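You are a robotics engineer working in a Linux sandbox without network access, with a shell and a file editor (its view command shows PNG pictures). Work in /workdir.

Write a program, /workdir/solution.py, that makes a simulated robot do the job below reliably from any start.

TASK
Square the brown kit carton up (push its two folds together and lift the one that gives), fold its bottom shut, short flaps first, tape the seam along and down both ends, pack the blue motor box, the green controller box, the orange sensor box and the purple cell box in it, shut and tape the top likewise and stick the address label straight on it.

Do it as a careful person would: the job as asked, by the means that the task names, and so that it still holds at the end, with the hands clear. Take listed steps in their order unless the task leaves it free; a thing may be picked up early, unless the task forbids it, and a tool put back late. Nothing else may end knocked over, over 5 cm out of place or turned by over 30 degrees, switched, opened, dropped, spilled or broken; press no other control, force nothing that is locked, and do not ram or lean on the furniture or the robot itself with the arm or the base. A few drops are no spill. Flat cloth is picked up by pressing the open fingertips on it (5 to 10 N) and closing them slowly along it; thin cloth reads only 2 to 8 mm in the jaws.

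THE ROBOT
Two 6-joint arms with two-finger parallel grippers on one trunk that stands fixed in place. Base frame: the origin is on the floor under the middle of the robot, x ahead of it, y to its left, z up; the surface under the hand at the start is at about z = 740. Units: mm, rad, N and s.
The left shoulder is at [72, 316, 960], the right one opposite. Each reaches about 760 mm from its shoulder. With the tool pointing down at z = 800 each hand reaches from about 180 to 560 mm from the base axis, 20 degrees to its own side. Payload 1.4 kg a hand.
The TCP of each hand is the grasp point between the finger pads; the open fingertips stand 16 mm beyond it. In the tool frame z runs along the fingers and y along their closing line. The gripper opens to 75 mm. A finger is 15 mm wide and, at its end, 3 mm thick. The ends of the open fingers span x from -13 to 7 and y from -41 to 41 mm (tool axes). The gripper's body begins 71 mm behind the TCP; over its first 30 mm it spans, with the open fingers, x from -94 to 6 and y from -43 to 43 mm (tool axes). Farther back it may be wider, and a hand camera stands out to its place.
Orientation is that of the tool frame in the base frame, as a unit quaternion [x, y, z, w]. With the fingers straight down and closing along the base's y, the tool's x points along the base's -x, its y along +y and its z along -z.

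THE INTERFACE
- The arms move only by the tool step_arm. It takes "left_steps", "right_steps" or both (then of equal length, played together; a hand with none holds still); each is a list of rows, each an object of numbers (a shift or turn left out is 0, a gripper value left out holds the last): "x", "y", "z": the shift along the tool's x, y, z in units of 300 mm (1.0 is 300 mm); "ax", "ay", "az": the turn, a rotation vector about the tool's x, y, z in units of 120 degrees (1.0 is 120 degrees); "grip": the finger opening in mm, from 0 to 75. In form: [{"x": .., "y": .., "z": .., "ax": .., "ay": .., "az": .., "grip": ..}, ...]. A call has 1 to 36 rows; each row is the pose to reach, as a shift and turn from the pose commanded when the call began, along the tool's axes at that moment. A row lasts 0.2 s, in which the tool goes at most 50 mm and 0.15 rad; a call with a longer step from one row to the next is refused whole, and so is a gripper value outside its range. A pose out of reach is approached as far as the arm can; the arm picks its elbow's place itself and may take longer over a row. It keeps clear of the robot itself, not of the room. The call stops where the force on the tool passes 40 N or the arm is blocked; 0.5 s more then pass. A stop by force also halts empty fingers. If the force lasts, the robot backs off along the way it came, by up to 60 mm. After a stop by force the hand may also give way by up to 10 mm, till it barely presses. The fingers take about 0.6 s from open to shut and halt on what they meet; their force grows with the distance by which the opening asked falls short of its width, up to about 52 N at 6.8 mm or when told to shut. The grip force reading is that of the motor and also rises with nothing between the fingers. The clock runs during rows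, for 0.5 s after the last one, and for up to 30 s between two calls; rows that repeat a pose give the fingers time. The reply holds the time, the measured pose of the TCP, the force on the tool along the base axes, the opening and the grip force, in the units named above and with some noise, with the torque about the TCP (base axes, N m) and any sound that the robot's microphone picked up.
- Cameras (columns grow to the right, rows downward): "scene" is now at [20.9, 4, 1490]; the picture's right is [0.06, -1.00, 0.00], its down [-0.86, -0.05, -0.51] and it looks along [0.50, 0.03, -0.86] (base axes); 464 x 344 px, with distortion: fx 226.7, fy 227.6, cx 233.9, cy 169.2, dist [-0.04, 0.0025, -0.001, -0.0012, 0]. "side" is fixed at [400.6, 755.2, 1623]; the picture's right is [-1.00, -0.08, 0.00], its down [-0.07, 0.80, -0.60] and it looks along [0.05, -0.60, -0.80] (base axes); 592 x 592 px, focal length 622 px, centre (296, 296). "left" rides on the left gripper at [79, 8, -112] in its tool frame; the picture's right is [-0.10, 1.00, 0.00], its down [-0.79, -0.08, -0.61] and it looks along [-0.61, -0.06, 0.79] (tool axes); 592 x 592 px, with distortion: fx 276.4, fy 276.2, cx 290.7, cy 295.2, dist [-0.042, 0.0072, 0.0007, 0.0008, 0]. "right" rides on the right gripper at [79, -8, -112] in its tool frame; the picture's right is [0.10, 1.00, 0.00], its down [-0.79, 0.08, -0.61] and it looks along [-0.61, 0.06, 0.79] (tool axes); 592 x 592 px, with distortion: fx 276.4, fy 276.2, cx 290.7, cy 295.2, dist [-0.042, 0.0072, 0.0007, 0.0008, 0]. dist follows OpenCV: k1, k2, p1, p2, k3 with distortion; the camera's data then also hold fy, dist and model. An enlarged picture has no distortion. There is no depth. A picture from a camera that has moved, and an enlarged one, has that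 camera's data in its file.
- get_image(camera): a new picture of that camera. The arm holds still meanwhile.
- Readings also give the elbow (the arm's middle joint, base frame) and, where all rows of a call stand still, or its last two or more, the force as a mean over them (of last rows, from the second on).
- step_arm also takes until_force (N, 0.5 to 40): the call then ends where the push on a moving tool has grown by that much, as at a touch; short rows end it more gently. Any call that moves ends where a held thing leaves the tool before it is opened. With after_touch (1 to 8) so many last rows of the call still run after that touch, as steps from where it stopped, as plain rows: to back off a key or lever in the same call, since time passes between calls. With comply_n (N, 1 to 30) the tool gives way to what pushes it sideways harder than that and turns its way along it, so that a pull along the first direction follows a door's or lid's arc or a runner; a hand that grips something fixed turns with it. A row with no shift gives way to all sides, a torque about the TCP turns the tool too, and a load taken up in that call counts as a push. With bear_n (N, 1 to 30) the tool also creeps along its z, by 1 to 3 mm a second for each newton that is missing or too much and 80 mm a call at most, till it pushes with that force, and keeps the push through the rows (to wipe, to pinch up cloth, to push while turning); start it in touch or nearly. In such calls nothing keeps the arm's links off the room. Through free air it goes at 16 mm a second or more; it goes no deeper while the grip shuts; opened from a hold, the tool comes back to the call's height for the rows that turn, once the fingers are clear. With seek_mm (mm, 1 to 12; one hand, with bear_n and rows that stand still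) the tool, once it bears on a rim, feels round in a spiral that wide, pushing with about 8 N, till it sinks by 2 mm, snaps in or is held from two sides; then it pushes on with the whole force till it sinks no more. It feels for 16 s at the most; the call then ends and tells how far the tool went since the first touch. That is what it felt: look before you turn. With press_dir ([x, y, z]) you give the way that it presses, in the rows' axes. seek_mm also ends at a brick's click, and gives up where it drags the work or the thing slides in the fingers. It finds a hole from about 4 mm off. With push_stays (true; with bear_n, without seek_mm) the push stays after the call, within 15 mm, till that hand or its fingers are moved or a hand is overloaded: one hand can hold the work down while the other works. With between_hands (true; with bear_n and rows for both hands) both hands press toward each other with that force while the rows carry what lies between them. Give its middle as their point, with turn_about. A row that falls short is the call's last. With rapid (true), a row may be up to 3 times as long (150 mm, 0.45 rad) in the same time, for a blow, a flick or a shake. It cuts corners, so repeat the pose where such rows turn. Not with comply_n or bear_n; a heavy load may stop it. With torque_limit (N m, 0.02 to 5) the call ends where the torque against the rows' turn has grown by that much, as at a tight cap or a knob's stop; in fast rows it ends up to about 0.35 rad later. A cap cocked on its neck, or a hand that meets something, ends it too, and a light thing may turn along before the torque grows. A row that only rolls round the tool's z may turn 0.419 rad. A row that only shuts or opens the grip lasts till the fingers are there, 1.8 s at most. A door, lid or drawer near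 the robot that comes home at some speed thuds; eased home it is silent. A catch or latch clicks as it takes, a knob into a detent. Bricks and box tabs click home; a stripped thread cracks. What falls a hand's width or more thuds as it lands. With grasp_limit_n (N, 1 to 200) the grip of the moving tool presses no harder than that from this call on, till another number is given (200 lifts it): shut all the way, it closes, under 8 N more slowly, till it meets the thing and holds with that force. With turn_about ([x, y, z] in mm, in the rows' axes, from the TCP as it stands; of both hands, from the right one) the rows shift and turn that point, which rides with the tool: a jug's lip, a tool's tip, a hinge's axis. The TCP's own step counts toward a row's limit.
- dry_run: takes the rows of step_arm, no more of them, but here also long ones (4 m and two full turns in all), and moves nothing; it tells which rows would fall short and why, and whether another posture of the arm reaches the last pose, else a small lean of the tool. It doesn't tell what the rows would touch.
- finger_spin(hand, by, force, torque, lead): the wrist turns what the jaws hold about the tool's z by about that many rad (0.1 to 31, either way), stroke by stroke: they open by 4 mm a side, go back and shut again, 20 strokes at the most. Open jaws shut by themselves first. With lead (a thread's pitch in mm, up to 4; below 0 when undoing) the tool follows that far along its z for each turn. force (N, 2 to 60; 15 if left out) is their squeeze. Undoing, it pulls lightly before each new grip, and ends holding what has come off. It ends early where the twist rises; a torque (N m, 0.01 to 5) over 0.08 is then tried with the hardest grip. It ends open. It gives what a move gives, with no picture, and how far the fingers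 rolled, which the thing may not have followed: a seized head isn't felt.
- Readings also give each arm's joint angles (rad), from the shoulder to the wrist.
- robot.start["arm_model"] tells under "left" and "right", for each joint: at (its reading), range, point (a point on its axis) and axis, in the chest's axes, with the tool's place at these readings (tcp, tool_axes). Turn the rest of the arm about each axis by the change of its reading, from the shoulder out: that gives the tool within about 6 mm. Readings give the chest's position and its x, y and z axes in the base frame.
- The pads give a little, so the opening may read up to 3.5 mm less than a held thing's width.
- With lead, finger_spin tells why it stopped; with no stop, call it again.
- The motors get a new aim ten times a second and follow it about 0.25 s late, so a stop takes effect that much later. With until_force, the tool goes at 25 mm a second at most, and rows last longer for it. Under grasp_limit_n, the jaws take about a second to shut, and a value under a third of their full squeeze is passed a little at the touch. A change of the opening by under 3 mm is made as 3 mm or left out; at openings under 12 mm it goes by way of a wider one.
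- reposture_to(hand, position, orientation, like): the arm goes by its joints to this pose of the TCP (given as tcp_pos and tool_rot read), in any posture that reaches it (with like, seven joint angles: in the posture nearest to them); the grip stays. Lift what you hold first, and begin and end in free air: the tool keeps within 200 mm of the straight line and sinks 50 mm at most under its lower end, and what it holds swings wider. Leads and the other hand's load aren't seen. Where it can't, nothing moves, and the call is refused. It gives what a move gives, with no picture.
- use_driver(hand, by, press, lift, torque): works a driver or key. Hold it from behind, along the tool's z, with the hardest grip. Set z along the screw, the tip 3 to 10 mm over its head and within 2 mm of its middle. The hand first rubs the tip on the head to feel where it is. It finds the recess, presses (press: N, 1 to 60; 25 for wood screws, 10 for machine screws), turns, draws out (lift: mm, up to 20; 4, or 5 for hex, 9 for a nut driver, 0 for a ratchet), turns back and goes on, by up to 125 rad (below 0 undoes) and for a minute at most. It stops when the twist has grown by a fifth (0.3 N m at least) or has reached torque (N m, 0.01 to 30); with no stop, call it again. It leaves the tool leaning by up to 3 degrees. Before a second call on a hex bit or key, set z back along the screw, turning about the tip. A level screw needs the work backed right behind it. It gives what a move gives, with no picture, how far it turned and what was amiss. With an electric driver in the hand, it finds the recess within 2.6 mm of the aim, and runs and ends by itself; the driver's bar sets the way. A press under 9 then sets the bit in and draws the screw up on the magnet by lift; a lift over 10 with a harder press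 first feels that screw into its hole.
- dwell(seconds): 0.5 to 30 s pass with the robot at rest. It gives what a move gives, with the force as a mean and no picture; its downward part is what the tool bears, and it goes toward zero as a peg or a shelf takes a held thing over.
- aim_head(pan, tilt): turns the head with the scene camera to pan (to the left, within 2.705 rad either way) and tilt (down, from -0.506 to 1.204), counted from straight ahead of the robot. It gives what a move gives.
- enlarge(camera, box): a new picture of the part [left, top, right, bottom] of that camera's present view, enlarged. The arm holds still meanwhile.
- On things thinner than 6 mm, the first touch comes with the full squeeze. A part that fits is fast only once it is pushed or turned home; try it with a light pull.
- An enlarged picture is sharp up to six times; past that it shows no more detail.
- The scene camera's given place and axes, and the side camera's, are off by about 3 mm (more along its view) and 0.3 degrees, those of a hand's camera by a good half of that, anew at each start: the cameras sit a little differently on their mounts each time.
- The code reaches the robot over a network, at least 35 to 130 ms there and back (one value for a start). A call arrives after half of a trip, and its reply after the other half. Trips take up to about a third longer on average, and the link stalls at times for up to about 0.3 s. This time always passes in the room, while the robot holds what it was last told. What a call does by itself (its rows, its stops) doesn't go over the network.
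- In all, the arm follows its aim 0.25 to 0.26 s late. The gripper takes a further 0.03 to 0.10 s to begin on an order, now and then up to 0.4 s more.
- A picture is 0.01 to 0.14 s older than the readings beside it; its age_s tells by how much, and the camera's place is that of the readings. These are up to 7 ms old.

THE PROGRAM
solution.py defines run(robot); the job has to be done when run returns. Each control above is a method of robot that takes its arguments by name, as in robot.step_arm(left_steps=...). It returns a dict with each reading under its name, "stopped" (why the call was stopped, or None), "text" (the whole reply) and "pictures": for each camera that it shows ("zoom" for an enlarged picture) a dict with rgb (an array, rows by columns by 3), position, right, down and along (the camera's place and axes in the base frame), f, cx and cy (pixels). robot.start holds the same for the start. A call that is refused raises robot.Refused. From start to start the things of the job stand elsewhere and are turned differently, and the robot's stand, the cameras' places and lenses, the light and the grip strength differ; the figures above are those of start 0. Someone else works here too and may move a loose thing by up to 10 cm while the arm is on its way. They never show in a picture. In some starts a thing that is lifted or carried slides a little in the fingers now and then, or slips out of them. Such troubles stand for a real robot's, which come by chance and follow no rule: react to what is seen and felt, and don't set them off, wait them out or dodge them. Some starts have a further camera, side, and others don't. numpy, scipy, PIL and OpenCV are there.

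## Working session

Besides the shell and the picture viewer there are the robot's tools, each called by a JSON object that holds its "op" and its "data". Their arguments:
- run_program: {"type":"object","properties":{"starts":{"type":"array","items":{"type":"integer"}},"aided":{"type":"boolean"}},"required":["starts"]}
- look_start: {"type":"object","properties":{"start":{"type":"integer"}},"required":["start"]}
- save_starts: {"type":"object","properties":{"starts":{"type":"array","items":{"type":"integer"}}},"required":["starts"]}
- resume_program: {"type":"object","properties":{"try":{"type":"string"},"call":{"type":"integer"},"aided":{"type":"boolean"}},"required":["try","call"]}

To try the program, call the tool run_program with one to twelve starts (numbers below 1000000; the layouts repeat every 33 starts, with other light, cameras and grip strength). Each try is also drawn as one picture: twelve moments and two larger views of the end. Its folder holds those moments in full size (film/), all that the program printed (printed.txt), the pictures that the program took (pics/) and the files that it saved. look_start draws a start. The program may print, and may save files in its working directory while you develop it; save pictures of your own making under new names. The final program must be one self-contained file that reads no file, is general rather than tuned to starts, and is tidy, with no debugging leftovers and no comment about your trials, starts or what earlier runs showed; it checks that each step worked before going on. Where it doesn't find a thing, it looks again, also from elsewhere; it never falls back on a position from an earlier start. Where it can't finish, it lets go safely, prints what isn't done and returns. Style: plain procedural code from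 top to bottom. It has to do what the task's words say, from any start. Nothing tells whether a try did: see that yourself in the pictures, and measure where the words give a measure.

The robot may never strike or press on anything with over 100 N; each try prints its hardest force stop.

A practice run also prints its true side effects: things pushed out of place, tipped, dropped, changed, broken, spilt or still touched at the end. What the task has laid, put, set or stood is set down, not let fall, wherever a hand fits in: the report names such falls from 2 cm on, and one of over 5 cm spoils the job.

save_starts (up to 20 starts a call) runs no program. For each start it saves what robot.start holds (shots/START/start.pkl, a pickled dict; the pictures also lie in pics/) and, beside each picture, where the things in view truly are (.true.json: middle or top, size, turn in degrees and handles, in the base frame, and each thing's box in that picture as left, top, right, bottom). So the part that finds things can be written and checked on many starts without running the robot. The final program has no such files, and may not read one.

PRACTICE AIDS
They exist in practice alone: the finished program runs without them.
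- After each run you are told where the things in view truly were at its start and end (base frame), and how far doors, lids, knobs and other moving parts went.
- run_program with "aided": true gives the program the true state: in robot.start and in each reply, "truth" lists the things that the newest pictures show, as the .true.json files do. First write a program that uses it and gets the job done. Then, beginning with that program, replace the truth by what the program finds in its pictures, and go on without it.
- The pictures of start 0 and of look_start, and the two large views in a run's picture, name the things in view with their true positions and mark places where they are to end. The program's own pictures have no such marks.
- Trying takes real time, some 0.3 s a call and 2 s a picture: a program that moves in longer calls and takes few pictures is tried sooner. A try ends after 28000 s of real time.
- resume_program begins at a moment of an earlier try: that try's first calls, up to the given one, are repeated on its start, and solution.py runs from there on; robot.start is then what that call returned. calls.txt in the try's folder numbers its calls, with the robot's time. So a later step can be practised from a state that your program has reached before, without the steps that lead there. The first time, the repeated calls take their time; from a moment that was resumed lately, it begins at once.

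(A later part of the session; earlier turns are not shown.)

```bash
cd /workdir; cat src/clear.py src/see.py src/cal.py
```

```text
# ---------------------------------------------------------------- keeping clear

def hand_balls(opening):
    """Balls (x, y, z, radius in the tool frame) that mark out a hand."""
    balls = []
    for z, back, thick in ((16, -10, 3), (0, -22, 6), (-17, -40, 12), (-32, -60, 20), (-43, -96, 27), (-66, -96, 27)):
        balls += [(x, s * (opening / 2 + thick), z, 0) for s in (-1, 1) for x in np.linspace(back, 6, 1 + math.ceil((6 - back) / 26))]
    balls += [(x, y, -74, 10) for x in (-85, -57, -30, -3) for y in (-34, 0, 34)]
    balls += [(-44, 0, z, 31) for z in (-105, -135, -165, -185)]
    return np.array(balls + [(10, 0, -118, 8), (40, 0, -118, 8), (79, 0, -117, 23)], float)


def arm_balls(hand, T, opening):
    """Balls in the base frame that mark out an arm with its tool at T."""
    points, own = chain(hand, joints_for(hand, T)[0])[0], hand_balls(opening)
    links = [np.column_stack([np.linspace(points[i], points[i + 1], n), np.full(n, r)]) for i, n, r in ((1, 7, 45), (2, 7, 42), (3, 3, 36))]
    return np.vstack([np.column_stack([at(T, own[:, :3]), own[:, 3]]), *links])


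def distance(balls, blocks):
    """The least distance from balls to blocks (pose, half size, and the radius of their upright edges)."""
    least = 1000.0
    for T, half, *radius in blocks:
        r = radius[0] if radius else 0.0
        d = np.abs((balls[:, :3] - T[:3, 3]) @ T[:3, :3]) - half + (r, r, 0)
        d = np.column_stack([np.linalg.norm(np.maximum(d[:, :2], 0), axis=1) + np.minimum(d[:, :2].max(1), 0) - r, d[:, 2]])
        least = min(least, (np.linalg.norm(np.maximum(d, 0), axis=1) + np.minimum(d.max(1), 0) - balls[:, 3]).min())
    return least


def between(a, b):
    return (np.linalg.norm(a[:, None, :3] - b[None, :, :3], axis=2) - a[:, 3:] - b[:, 3]).min()


def gun_blocks(G):
    """The tape gun: roller, roll, handle and side plate. G lies in the roller, with -x toward the handle."""
    return [(G, vec(12, 12, 26), 12), (G @ pose([-107, 58.5, 0]), vec(55, 55, 29), 55), (G @ pose([-228, 33.5, 0]), vec(71, 11, 17)),
            (G @ pose([-50, 18, 0], rot(Z, -20)), vec(50, 22, 29))]


# ---------------------------------------------------------------- cameras

def camera_pose(pic):
    R = np.column_stack([pic["right"], pic["down"], pic["along"]])
    return pose(pic["position"], Rotation.from_matrix(R).as_matrix())


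def picture(camera, points=None):
    """A new picture with its camera's true pose under "C"; with points, an enlargement round them."""
    if points is None:
        pic = dict(call("get_image", camera=camera)["pictures"][camera])
    else:
        whole = S["lens"][camera]
        C = where(camera) @ S["mount"][camera] if camera in HANDS else whole["C"]
        px = project(whole, C, points)
        h, w = whole["rgb"].shape[:2]
        middle, half = (px.min(0) + px.max(0)) / 2, min(0.5, max(1 / 12, (np.ptp(px, axis=0) / (w, h)).max() / 2)) * vec(w, h)
        middle = np.clip(middle, half, (w, h) - half)
        box = [int(round(v)) for v in (*(middle - half), *(middle + half))]
        pic = dict(call("enlarge", camera=camera, box=box)["pictures"]["zoom"])
    if camera in HANDS:
        pic["q"] = under_load(camera, joints_for(camera, camera_pose(pic) @ inv(S["given mount"][camera]))[0])
        pic["C"] = true_pose(camera, pic["q"]) @ S["mount"][camera]
    else:
        pic["C"] = camera_pose(pic) @ S["mount"][camera]
    if points is None:
        S["lens"][camera] = pic
    return pic


def project(pic, C, points):
    """Pixels of base-frame points in a picture taken from camera pose C."""
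    p = (np.asarray(points, float) - C[:3, 3]) @ C[:3, :3]
    depth = np.maximum(p[..., 2], 1.0)
    a, b = np.clip(p[..., 0] / depth, -2, 2), np.clip(p[..., 1] / depth, -2, 2)
    k1, k2, p1, p2, k3 = pic.get("dist", np.zeros(5))
    r = a * a + b * b
    a, b = a * k + 2 * p1 * a * b + p2 * (r + 2 * a * a), b * k + p1 * (r + 2 * b * b) + 2 * p2 * a * b
    return np.stack([pic["cx"] - 0.5 + pic["f"] * a, pic["cy"] - 0.5 + pic.get("fy", pic["f"]) * b], -1)


def rays(pic, C, pixels):
    K = np.array([[pic["f"], 0, pic["cx"] - 0.5], [0, pic.get("fy", pic["f"]), pic["cy"] - 0.5], [0, 0, 1]])
    p = cv2.undistortPoints(np.asarray(pixels, float).reshape(-1, 1, 2), K, np.asarray(pic.get("dist", np.zeros(5)), float))[:, 0]
    return np.column_stack([p, np.ones(len(p))]) @ C[:3, :3].T


def on_plane(pic, C, pixels, height):
    d = rays(pic, C, pixels)
    return C[:3, 3] + d * ((height - C[2, 3]) / np.minimum(d[:, 2], -1e-3))[:, None]


def plan_view(pic, image, height, area, step=2.0):
    """An image of a picture laid out on a level plane: rows go along x, columns along y."""
    x, y = np.meshgrid(np.arange(area[0], area[1], step), np.arange(area[2], area[3], step), indexing="ij")
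    px = project(pic, pic["C"], np.stack([x, y, np.full_like(x, height)], -1)).astype(np.float32)
    return cv2.remap(np.asarray(image, np.float32), px[..., 0], px[..., 1], cv2.INTER_LINEAR)


def find_rectangle(pic, likeness, height, size, yaws, area, step=2.0, rim=8.0):
    """The best place and turn for a level rectangle that is alike inside and unlike round it, and its score."""
    view = plan_view(pic, likeness, height, area, step)
    n = int((np.hypot(*size) / 2 + 2 * rim) / step)
    x, y = np.meshgrid(np.arange(-n, n + 1) * step, np.arange(-n, n + 1) * step, indexing="ij")
    best = None, -1.0
    for yaw in yaws:
        c, s = math.cos(math.radians(yaw)), math.sin(math.radians(yaw))
        out = np.maximum(np.abs(c * x + s * y) - size[0] / 2, np.abs(c * y - s * x) - size[1] / 2)
        inside, ring = np.clip(0.5 - out / step, 0, 1), np.clip(0.5 - (out - rim) / step, 0, 1)
        ring = ring - inside
        score = cv2.filter2D(view, -1, inside / inside.sum() - 0.5 * ring / ring.sum(), borderType=cv2.BORDER_CONSTANT)
        i, j = np.unravel_index(score.argmax(), score.shape)
        if score[i, j] > best[1]:
            best = pose([area[0] + i * step, area[2] + j * step, height], rot(Z, yaw)), float(score[i, j])
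    return best


# ---------------------------------------------------------------- fitting models to pictures

CORNERS = np.array([[a, b, c] for a in (-1, 1) for b in (-1, 1) for c in (-1, 1)], float)


def brownness(pic):
    if "brown" not in pic:
        rgb = cv2.GaussianBlur(np.asarray(pic["rgb"], np.float32), (0, 0), 0.7)
        pic["light"] = rgb.sum(2)
        pic["brown"] = (rgb[..., 1] - rgb[..., 2]) / (pic["light"] + 40)
    return pic["brown"]


def sample(image, pixels):
    p = np.asarray(pixels, np.float32)
    return cv2.remap(image, p[..., 0], p[..., 1], cv2.INTER_LINEAR, borderMode=cv2.BORDER_REPLICATE)


def outline(pic, C, blocks, spacing=6.0):
    """Points on the outline of some blocks (pose, half size): block, place in it, pixel, outward normal."""
    h, w = pic["rgb"].shape[:2]
    mask = np.zeros((2 * h, 2 * w), np.uint8)
    which, local, ahead, middle = [], [], [], []
    for k, (T, half) in enumerate(blocks):
        corners = CORNERS * half
        if ((at(T, corners) - C[:3, 3]) @ C[:3, 2]).min() < 30:
            continue
        px = project(pic, C, at(T, corners))
        hull = cv2.convexHull(px.astype(np.float32), returnPoints=False)[:, 0]
        rim = []
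        for a, b in zip(hull, np.roll(hull, -1)):
            n = int(min(200, np.linalg.norm(px[a] - px[b]) / spacing))
            rim.append(corners[a] + np.linspace(0, 1, 6)[:, None] * (corners[b] - corners[a]))
            if n:
                p = corners[a] + ((np.arange(n) + 0.5) / n)[:, None] * (corners[b] - corners[a])
                which += [k] * n
                local.append(p)
                ahead.append(at(T, p + unit(corners[b] - corners[a])))
                middle += [px.mean(0)] * n
        cv2.fillPoly(mask, [np.int32((project(pic, C, at(T, np.vstack(rim))) * 2 + 0.5) * 8)], 1, shift=3)
    if not which:
        return np.zeros(0, int), np.zeros((0, 3)), np.zeros((0, 2)), np.zeros((0, 2))
    which, local = np.array(which), np.vstack(local)
    px = project(pic, C, place(blocks, which, local))
    along = project(pic, C, np.vstack(ahead)) - px
    normal = along[:, ::-1] * (1, -1) / (np.linalg.norm(along, axis=1, keepdims=True) + 1e-9)
    normal *= np.sign(((px - np.array(middle)) * normal).sum(1, keepdims=True))
    keep = (px > 3).all(1) & (px < (w - 4, h - 4)).all(1)
    for d in (1.2, 4, 8):
        probe = np.clip(np.int32((px + d * normal) * 2 + 1), 0, (2 * w - 1, 2 * h - 1))
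        keep &= mask[probe[:, 1], probe[:, 0]] == 0
    return which[keep], local[keep], px[keep], normal[keep]


def place(blocks, which, local):
    T = np.array([b[0] for b in blocks])[which]
    return np.einsum("nij,nj->ni", T[:, :3, :3], local) + T[:, :3, 3]


def brown_edges(pic, px, normal, reach):
    """How far along each normal the brown card ends, and whether that edge was seen."""
    steps = np.arange(-reach - 5, reach + 5.01, 0.5)
    line = px[:, None] + steps[None, :, None] * normal[:, None]
    brown, light = sample(brownness(pic), line), sample(pic["light"], line)
    drop = brown[:, 7:-13] - brown[:, 13:-7]
    drop = np.where((light[:, 20:] > 0.5 * light[:, :-20]) & (brown[:, :-20] - brown[:, 20:] > 0.04), drop, 0)
    s = steps[10:-10]
    best = (drop * np.exp(-0.5 * (s / reach) ** 2)).argmax(1)
    near = np.abs(s[None] - s[best][:, None]) <= 1.5
    weight = np.where(near, np.maximum(drop - 0.6 * drop[np.arange(len(px)), best][:, None], 0), 0) + 1e-9 * near
    return (weight * s).sum(1) / weight.sum(1), drop[np.arange(len(px)), best] > 0.025


def fit(pics, build, x, sigma, reaches, guess=None, edges=brown_edges):
    """Fits numbers x, each good to about sigma, so that the blocks that build(x) gives with the camera poses
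    lie on the edges in the pictures. Gives x, and for each picture how many outline points agree of how many."""
    start, x, sigma = np.array(x, float), np.array(x if guess is None else guess, float), np.array(sigma, float)
    for reach in reaches:
        cameras, blocks = build(x)
        found = []
        for pic, C in zip(pics, cameras):
            which, local, px, normal = outline(pic, C, blocks)
            shift, seen = edges(pic, px, normal, reach) if len(px) else (np.zeros(0), np.zeros(0, bool))
            found.append((which[seen], local[seen], (px + shift[:, None] * normal)[seen], normal[seen], len(px)))

        def misses(x):
            cameras, blocks = build(x)
            return np.concatenate([((project(pic, C, place(blocks, f[0], f[1])) - f[2]) * f[3]).sum(1)
                                   for pic, C, f in zip(pics, cameras, found)])

        r = misses(x)
        J = np.column_stack([(misses(x + d) - r) / 0.01 for d in np.diag(sigma) * 0.01])
        step = np.zeros(len(x))
        for scale in (reach / 2, reach / 3, reach / 4, reach / 5):
            weight = 0.3 / max(1.0, reach / 6) ** 2 / (1 + ((r + J @ step) / max(scale, 0.6)) ** 2)
            step = -np.linalg.solve(J.T @ (J * weight[:, None]) + np.eye(len(x)), J.T @ (weight * r) + (x - start) / sigma)
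        x = x + step * sigma
    parts = np.split(np.abs(misses(x)), np.cumsum([len(f[0]) for f in found])[:-1])
    return x, [(int((p < 1.5).sum()), f[4]) for p, f in zip(parts, found)]


# ---------------------------------------------------------------- the carton

CARD, LONG, SHORT, HIGH_WALL = 3.5, 220.0, 150.0, 101.0
WALLS = ("front", "right", "back", "left")


def panels(T, angle, flaps=None):
    """The carton's twelve panels. T lies under the middle of its front wall, x along it, z into the carton;
    angle is that between the walls; flaps holds the angle by which each (wall, end) is folded in."""
    hinge = T @ pose([-LONG / 2, 0, CARD])
    blocks = {}
    for wall, length, turn in zip(WALLS, (LONG, SHORT) * 2, (angle, 180 - angle) * 2):
        middle = hinge @ pose([length / 2, 0, -CARD / 2])
        blocks[wall] = middle, vec(length / 2, HIGH_WALL / 2, CARD / 2)
        inset, reach = (0.0, 77.0) if length == LONG else (CARD, 69.0)
        for end in (-1, 1):
            crease = middle @ pose([0, end * (HIGH_WALL / 2 - inset), 0], rot(X, end * (flaps or {}).get((wall, end), 0.0)))
            blocks[wall, end] = crease @ pose([0, end * (inset + reach / 2), 0]), vec(length / 2 - 3, reach / 2, CARD / 2)
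        hinge = hinge @ pose([length, 0, 0], rot(Y, -turn))
    return blocks


# ---------------------------------------------------------------- learning where the hands truly are

PARK = {h: pose([230, 440 * SIDE[h], 960], tool_axes(-Z, -X)) for h in HANDS}


def on_table(x):
    return pose([x[0], x[1], TABLE], rot(Z, x[2]))


def table_numbers(T):
    return vec(T[0, 3], T[1, 3], math.degrees(math.atan2(T[1, 0], T[0, 0])))


def find_flat_carton():
    """The pose of the flat carton, and the picture that shows it."""
    for pan, tilt in ((0.0, 1.04), (0.2, 0.95), (-0.2, 1.15)):
        call("aim_head", pan=pan, tilt=tilt)
        pic = picture("scene")
        brown = np.clip((brownness(pic) - 0.04) / 0.04, 0, 1)
        T, score = find_rectangle(pic, brown, TABLE + 9, (370, 250), range(-135, -44, 3), (150, 800, -450, 450), 4.0, 12.0)
        if score < 0.6:
            continue
        pic = picture("scene", at(T, CORNERS * (215, 160, 0)))
        x, agree = fit([pic], lambda x: ([pic["C"]], list(panels(on_table(x), 2).values())),
                       table_numbers(T @ pose([-75, 0, 0])), (15, 15, 4), (14, 8, 5, 3))
        if agree[0][0] > 0.3 * agree[0][1]:
            return on_table(x), pic
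    raise Trouble("I can't find the flat carton")


def viewpoints(hand, target, count):
    """Poses in widely different postures from which the hand's camera sees a point."""
    s, choices = SIDE[hand], []
    for x, y, z, roll in itertools.product((220, 300, 380, 460), (150, 230, 310), (960, 1030), range(0, 360, 20)):
        eye = vec(x, s * y, z)
        R = tool_axes(target - eye, rot(Z, roll) @ X) @ rot(Y, 25)
        T = pose(eye - R @ vec(79, 0, -112), R)
        q, margin = motor_joints(hand, T)
        body = at(T, [[0, 41, 16], [0, -41, 16], [100, 0, -112], [-94, 0, -90], WRIST])
        clear = body[:, 2].min() > 845 and (s * body[:, 1]).min() > 35 and 185 < body[:, 0].min() and body[:, 0].max() < 570
        if margin > 0.15 and q[1] > 0.1 and q[2] < 2.3 and clear and np.linalg.norm(target - eye) < 450:
            choices.append((q * (1, 1, 1, 1, 1.5, 0.6), T))
    if len(choices) < count:
        raise Trouble("the carton is out of the hands' sight")
    chosen = [min(choices, key=lambda c: c[0][5])]
    while len(chosen) < count:
        chosen.append(max(choices, key=lambda c: min(np.linalg.norm(c[0] - d[0]) for d in chosen)))
    return [T for _, T in sorted(chosen, key=lambda c: c[0][5])]


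def fingertip_pixel(light, guess):
    u, v = np.int32(np.round(guess))
    big = cv2.resize(light[v - 16:v + 24, u - 16:u + 16], None, fx=4, fy=4, interpolation=cv2.INTER_CUBIC)
    dark, bright = np.percentile(big[-24:], 15), np.median(big[:40])
    parts = cv2.connectedComponents(np.uint8(big < (dark + bright) / 2))[1]
    rows, columns = np.nonzero(parts == np.bincount(parts[-1], parts[-1] > 0).argmax())
    if bright < 1.5 * dark + 20 or rows.min() < 4:
        return guess
    return vec(u - 16.4 + columns[rows < rows.min() + 6].mean() / 4, v - 16.5 + rows.min() / 4)


def camera_mount(hand, pics):
    """Where the camera sits on the hand, from where it sees the open fingertips."""
    M, tips = S["given mount"][hand], np.array([[6.2, -39.15, 16], [6.2, 39.15, 16]])
    light = np.sort([np.asarray(p["rgb"], np.float32).sum(2) for p in pics], 0)[-2]
    guess = project(pics[0], M, tips)
    seen = np.array([fingertip_pixel(light, g) for g in guess])
    J = np.column_stack([(project(pics[0], shifted(M, d), tips) - guess).ravel() for d in np.eye(3)])
    return shifted(M, np.linalg.solve(J.T @ J + np.eye(3) * 0.05, J.T @ (seen - guess).ravel()))


def solve_errors(carton, scene, pics):
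    """Fits the arms' errors, the head camera's error and the carton's place to the pictures of the carton."""
    mounts = {h: camera_mount(h, pics[h]) for h in HANDS}
    arm = [1.0, 1.5, 1.5, 3.5, 2.5, 3.5, 10, 10, 7, 0.4, 0.4, 0.05] + [0.7] * 3 + [0.17] * 3

    def mount(hand, x):
        return pose(TIP) @ nudge(x[12:18]) @ pose(-TIP) @ mounts[hand]

    def cameras(hand, x):
        return [true_pose(hand, p["q"], x[:12]) @ mount(hand, x) for p in pics[hand]]

    flat = list(panels(carton, 2).values())
    first = [fit(pics[h], lambda x: (cameras(h, x), flat), np.zeros(18), arm, (40, 30, 20, 12, 8))[0] for h in HANDS]
    x, agree = fit([scene] + pics["left"] + pics["right"],
                   lambda x: ([scene["C"] @ nudge(x[3:9])] + cameras("left", x[9:27]) + cameras("right", x[27:]),
                              list(panels(on_table(x), 2).values())),
                   np.r_[table_numbers(carton), np.zeros(42)], [8, 8, 2, 3, 3, 6, 0.3, 0.3, 0.3] + arm * 2, (6, 4, 3, 3),
                   np.r_[table_numbers(carton), np.zeros(6), first[0], first[1]])
    good = np.array([a > 0.3 * n for a, n in agree[1:]])
    if min(part.mean() for part in np.split(good, 2)) < 0.7:
        return None
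    S["mount"]["scene"] = S["mount"]["scene"] @ nudge(x[3:9])
    S["lens"]["scene"]["C"] = camera_pose(S["lens"]["scene"]) @ S["mount"]["scene"]
    for h, part in zip(HANDS, (x[9:27], x[27:])):
        S["error"][h], S["mount"][h] = part[:12], mount(h, part)
        S["aim"][h] = true_pose(h, joints_for(h, S["sent"][h])[0])
    return on_table(x)


def calibrate():
    """Looks at the flat carton with every camera; gives the carton's pose."""
    start = S["robot"].start["pictures"]
    S["given mount"] = {h: inv(read_pose(h)) @ camera_pose(start[h]) for h in HANDS}
    S["mount"] = dict(S["given mount"], scene=np.eye(4))
    S["lens"] = {h: start[h] for h in HANDS}
    for _ in range(3):
        travel(PARK, grips={h: 75 for h in HANDS})
        carton, scene = find_flat_carton()
        views = {h: viewpoints(h, at(carton, [75, 0, 0]), 5) for h in HANDS}
        pics = {h: [] for h in HANDS}
        for k in range(5):
            travel({h: views[h][k] for h in HANDS}, hold=2)
            for h in HANDS:
                pics[h].append(picture(h))
        note("calibration", (carton, scene, pics))
        carton = solve_errors(carton, scene, pics)
        if carton is not None:
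            return carton
    raise Trouble("the hands' cameras don't agree on where the carton is")
```

```bash
cd /workdir; cat src/carton.py src/square.py src/turn.py
```

```text
# ---------------------------------------------------------------- finding the squared carton

STANCES = {"lying": 0, "bottom up": -90, "bottom away": 180, "upright": 90}
SHORT_FLAPS, LONG_FLAPS = ("left", "right"), ("front", "back")
BOTTOM, TOP = -1, 1


def carton_pose(stance, x):
    """The pose of the carton's middle from its x, y, turn and the angle between its walls."""
    lying = CARD + SHORT / 2 * math.sin(math.radians(x[3]))
    height = {"bottom up": HIGH_WALL / 2 + 77, "upright": (HIGH_WALL + CARD) / 2}.get(stance, lying)
    return pose([x[0], x[1], TABLE + height], rot(Z, x[2]) @ rot(X, STANCES[stance]))


def tube(stance, x, flaps=None):
    a = math.radians(x[3])
    foot = pose([-SHORT / 2 * math.cos(a), 0, -CARD - SHORT / 2 * math.sin(a)])
    return panels(carton_pose(stance, x) @ foot, x[3], S["flaps"] if flaps is None else flaps)


def silhouette(pic, blocks, scale):
    mask = np.zeros([n // scale for n in pic["rgb"].shape[:2]], np.uint8)
    for px in project(pic, pic["C"], np.array([at(T, CORNERS * half) for T, half in blocks])):
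        cv2.fillConvexPoly(mask, cv2.convexHull(np.int32(((px + 0.5) / scale - 0.5) * 8)), 1, shift=3)
    return mask > 0


def climb(score, x, steps, rounds=4):
    """Climbs to the best score near x with ever finer steps."""
    x, best = np.array(x, float), score(x)
    for size in 0.5 ** np.arange(rounds):
        for _ in range(12):
            before = best
            for d in np.diag(steps)[np.flatnonzero(steps)] * size:
                for trial in (x + d, x - d):
                    value = score(trial)
                    if value > best:
                        x, best = trial, value
                        break
            if best == before:
                break
    return x, best


def match_carton(pic, stance, x, rigid, widely):
    """The carton's numbers that fit a picture's brown best, and the share of its outline that is seen there."""
    h, w = pic["rgb"].shape[:2]
    brown = cv2.resize(np.clip((brownness(pic) - 0.055) / 0.015, -1, 1), (w // 2, h // 2), interpolation=cv2.INTER_AREA)

    def score(x):
        return brown[silhouette(pic, tube(stance, x).values(), 2)].sum() if 5 < x[3] < 136 else -1e9

    starts = [np.array(x, float)]
    if widely:
        starts += [x + vec(a, b, c, 0) for a in (-70, 70) for b in (-70, 70) for c in (-40, 0, 40)]
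    x = max((climb(score, s, (16, 16, 8, 0 if rigid else 12), 3) for s in starts), key=lambda c: c[1])[0]
    x, agree = fit([pic], lambda x: ([pic["C"]], list(tube(stance, x).values())), x, (10, 10, 5, 0.3 if rigid else 8), (8, 5, 3, 3))
    return x, agree[0][0] / max(1, agree[0][1])


def find_carton(stance, x, others=(), rigid=False):
    """Looks for the carton, which should be near x; gives its stance and its numbers."""
    travel(PARK)
    for tilt, span in ((1.04, 230), (0.95, 400), (1.15, 400)):
        if span > 230:
            call("aim_head", pan=0.0, tilt=tilt)
            picture("scene")
        pic = picture("scene", vec(x[0], x[1], TABLE + 110) + CORNERS * (span - 40, span, 110))
        note("carton", (pic, stance, x, dict(S["flaps"])))
        found = [(*match_carton(pic, stance, x, rigid, span > 230), stance)]
        if found[0][1] < 0.7:
            found += [(*match_carton(pic, s, x, rigid, True), s) for s in (stance, *others)]
        x2, share, stance2 = max(found, key=lambda f: f[1])
        report(stance2, x2, share)
        if share > 0.5:
            return stance2, x2
    raise Trouble("I can't find the carton")


# ---------------------------------------------------------------- squaring the carton up

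EDGE = vec(6, 0, 16)
HALF = vec(LONG / 2 + CARD, SHORT / 2 + CARD)


def heading(yaw):
    u = rot(Z, yaw) @ X
    return u, np.cross(Z, u)


def together(steps, **options):
    return move({h: [step[h] for step in steps] for h in steps[0]}, **options)


def leaning(u, inward):
    """Fingers down, leaning along u and closing along it, with the camera toward the robot."""
    return tool_axes(math.tan(math.radians(inward)) * u - Z, np.cross(u, Z))


def wall_pose(point, inward, dip, slant):
    """Both fingertips on a wall at a point: slant off the wall's plane, and in it dip below the way ahead."""
    ahead = np.cross(Z, inward) * -np.sign(inward[1])
    d = math.cos(math.radians(dip)) * ahead - math.sin(math.radians(dip)) * Z
    return tip_pose(point, tool_axes(math.cos(math.radians(slant)) * d + math.sin(math.radians(slant)) * inward, inward), EDGE)


def drag_flat(T, goal):
    """Draws the flat carton over the table with two fingertips on it."""
    points = {"left": vec(-70, -30, 8), "right": vec(110, -30, 12)}

    def on(T, h):
        return tip_pose(at(T, points[h]), leaning(T[:3, 0], 10 * SIDE[h]))

    way = {h: on(goal, h)[:3, 3] - on(T, h)[:3, 3] for h in HANDS}
    travel({h: shifted(on(T, h), 80 * Z) for h in HANDS}, grips={h: 0 for h in HANDS})
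    move({h: [shifted(on(T, h), 15 * Z), shifted(on(T, h), -3 * Z), pressing(h, on(T, h), -6 * Z)]
          + [pressing(h, on(blend(T, goal, t), h), -6 * Z + 3 * unit(way[h])) for t in (0.05, 0.5, 1)] for h in HANDS}, speed=100)
    move({h: [where(h), shifted(where(h), 80 * Z)] for h in HANDS})


def lift_fold(T, height):
    """Pushes the two folds together, lifts the right one and takes it over past the square, so that the carton stays up."""
    o, u = T[:3, 3], T[:3, 0]
    L, R = tip_pose(o - 118 * u, leaning(u, 35)), tip_pose(o + 268 * u + height * Z, leaning(u, -35))
    travel({"left": shifted(L, 90 * Z), "right": shifted(R, 90 * Z)}, grips={h: 0 for h in HANDS})
    move({"left": [shifted(L, 15 * Z), shifted(L, -5 * Z)], "right": [shifted(R, 15 * Z), R]}, speed=90)
    settle({"right": R}, 0.8)
    lag = (S["aim"]["right"][:3, 3] - R[:3, 3]) * Z
    L = tip_pose(at(where("left"), TIP), L[:3, :3])
    move({"left": pressing("left", L, -20 * Z), "right": pressing("right", shifted(R, lag - 14 * u), -3 * u)}, speed=70)
    fold, stop = at(where("right"), TIP), at(L, TIP)
    show('touch'); print('fold',(fold-o)@T[:3,:3],'stop',(stop-o)@T[:3,:3])

    def arc(angle, push):
        point = fold - SHORT * u + SHORT * (rot(np.cross(u, Z), angle) @ u) - min(5, angle / 2.4) * Z
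        return pressing("right", tip_pose(point, R[:3, :3]), push if np.ndim(push) else push * unit(stop - point))

    def both(angle, push):
        return {"left": pressing("left", L, push / 2 * u - (12 + push / 3) * Z), "right": arc(angle, push)}

    for steps in (((0, 30), (4.5, 32)), ((8, 28), (13, 18), (25, 11)), ((45, 7), (70, 6), (92, 5))):
        if together([both(*step) for step in steps], speed=90):
            return
        show(f'arc{steps[-1]}')
        if (at(where("right"), TIP) - at(S["aim"]["right"], TIP)) @ u < steps[-1][1] * 0.9:
            return
    fold = at(where("right"), TIP) + SHORT * (u - Z) + 2.6 * u + 5 * Z
    move({"left": pressing("left", L, 3 * u - 10 * Z), "right": [arc(98, -4.5 * u - 4 * Z), arc(98, -3 * u - 14 * Z)]}, speed=70)
    L = where("left")
    move({"left": [L, shifted(L, 30 * Z - 20 * u), shifted(L, 150 * Z - 150 * u)]}, speed=150)
    move({"right": [arc(angle, -2 * u - 12 * Z) for angle in (110, 122, 133)]}, speed=70)
    show('over',['right'])
    call("dwell", seconds=6)
    move({"right": [arc(133, 0 * Z)] + [shifted(arc(angle, 0 * Z), 6 * Z) for angle in (120, 105, 90)]}, speed=80)


def hands_up(height=70):
    """Takes both hands off what they touch, up and outward."""
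    move({h: [where(h), shifted(where(h), height * Z + 0.3 * height * SIDE[h] * Y)] for h in HANDS}, speed=150)


def push_lying(x, goal_y):
    """Pushes the lying carton sideways by the foot of a wall."""
    u, w = heading(x[2])
    hand = "left" if goal_y < x[1] else "right"
    foot = vec(x[0], x[1], TABLE + 12) - SHORT / 2 * math.cos(math.radians(x[3])) * u

    def beside(middle, u, gap):
        return wall_pose(middle - SIDE[hand] * (HALF[0] + gap) * u, SIDE[hand] * u, 90, 42)

    end = vec(x[0], goal_y, foot[2])
    travel({hand: shifted(beside(foot, u, 45), 170 * Z)}, grips={hand: 70})
    move({hand: [shifted(beside(foot, u, 45), 45 * Z), beside(foot, u, 12), beside(foot, u, -5), beside(end, -Y, -6),
                 beside(end, -Y, 20), shifted(beside(end, -Y, 50), 170 * Z)]}, speed=120)


# ---------------------------------------------------------------- turning the carton over

HEEL = vec(-10, 0, 16)


def squeeze_pose(point, inward, dip):
    """Both fingertips on an end wall, their line dip off the upright; the fingers stay nearly level, as they slide otherwise."""
    slant = max(math.radians(64), math.acos(min(1.0, 0.22 / math.sin(math.radians(np.clip(dip, 5, 90))))))
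    ahead = np.cross(Z, inward) * -np.sign(inward[1])
    d = math.cos(math.radians(dip)) * ahead - math.sin(math.radians(dip)) * Z
    return tip_pose(point, tool_axes(math.cos(slant) * d + math.sin(slant) * inward, -inward), HEEL)


def carry(stance, x, to, goal, spot, opening, squeeze=14.0):
    """Takes the carton between the hands, at a spot of its end walls, and sets it down at goal in another stance."""
    first = STANCES[stance]
    angle = (STANCES[to] - first + 180) % 360 - 180
    corners = np.vstack([at(inv(carton_pose(stance, [0, 0, 0, 90])) @ T, CORNERS * half) for T, half in tube(stance, [0, 0, 0, 90]).values()])

    def hold(hand, dip, t, gap=0.0, push=0.0, up=0.0):
        R = rot(Z, x[2] + (-90 - x[2]) * t) @ rot(X, first + angle * t)
        middle = vec(*(x[:2] + t * (goal - x[:2])), TABLE + up - (corners @ R[2]).min())
        inward = SIDE[hand] * R[:, 0]
        shear = spot[1] / math.tan(math.radians(x[3])) if push == 0 and t == 0 else 0
        point = middle + R @ vec(shear, *spot) - (HALF[0] + gap) * inward
        return pressing(hand, squeeze_pose(point, inward, dip), push * inward + 0.03 * up * Z, HEEL)

    def dips(hand, t):
        tried = range(90, 115, 3) if (angle > 0 and t == 0) or (angle < 0 and t == 1) else range(12, 49, 3)
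        good = [d for d in tried if reach_margin(hand, [hold(hand, d, t, 25, 0, 30), hold(hand, d, t, 18), hold(hand, d, t, 0, squeeze, 25)]) > 0.05]
        if not good:
            raise Trouble("the carton is out of the hands' reach")
        return good[-1] if tried[0] == 90 else good[0]

    ends = {h: (dips(h, 0), dips(h, 1)) for h in HANDS}
    sweep = -np.sign(angle) * min(abs(angle), *(abs(b - a) for a, b in ends.values()))
    start = {h: (a + b - sweep) / 2 if angle else max(a, b) for h, (a, b) in ends.items()}
    print('dips',ends,sweep,start)

    def both(t, **how):
        return {h: hold(h, start[h] + sweep * t, t, **how) for h in HANDS}

    travel(both(0, gap=28, up=70), grips={h: opening for h in HANDS})
    together([both(0, gap=25, up=4), both(0, gap=18)], speed=120)
    settle(both(0, gap=18), 2.5)
    together([both(0), both(0, push=squeeze), both(0, push=squeeze, up=25)], speed=70); show('lifted'); snap('li'); tell()
    for ts in np.split(np.linspace(0,1,7)[1:],3):
        together([both(t, push=squeeze, up=25) for t in ts], speed=120); show('turned'); snap('tu'); tell()
    together([both(1, push=squeeze * 0.7, up=-6)], speed=60); show('down'); snap('do'); tell()
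    together([both(1), both(1, gap=25, up=30)], speed=100)
    travel({h: shifted(PARK[h], 100 * X) for h in HANDS})
```

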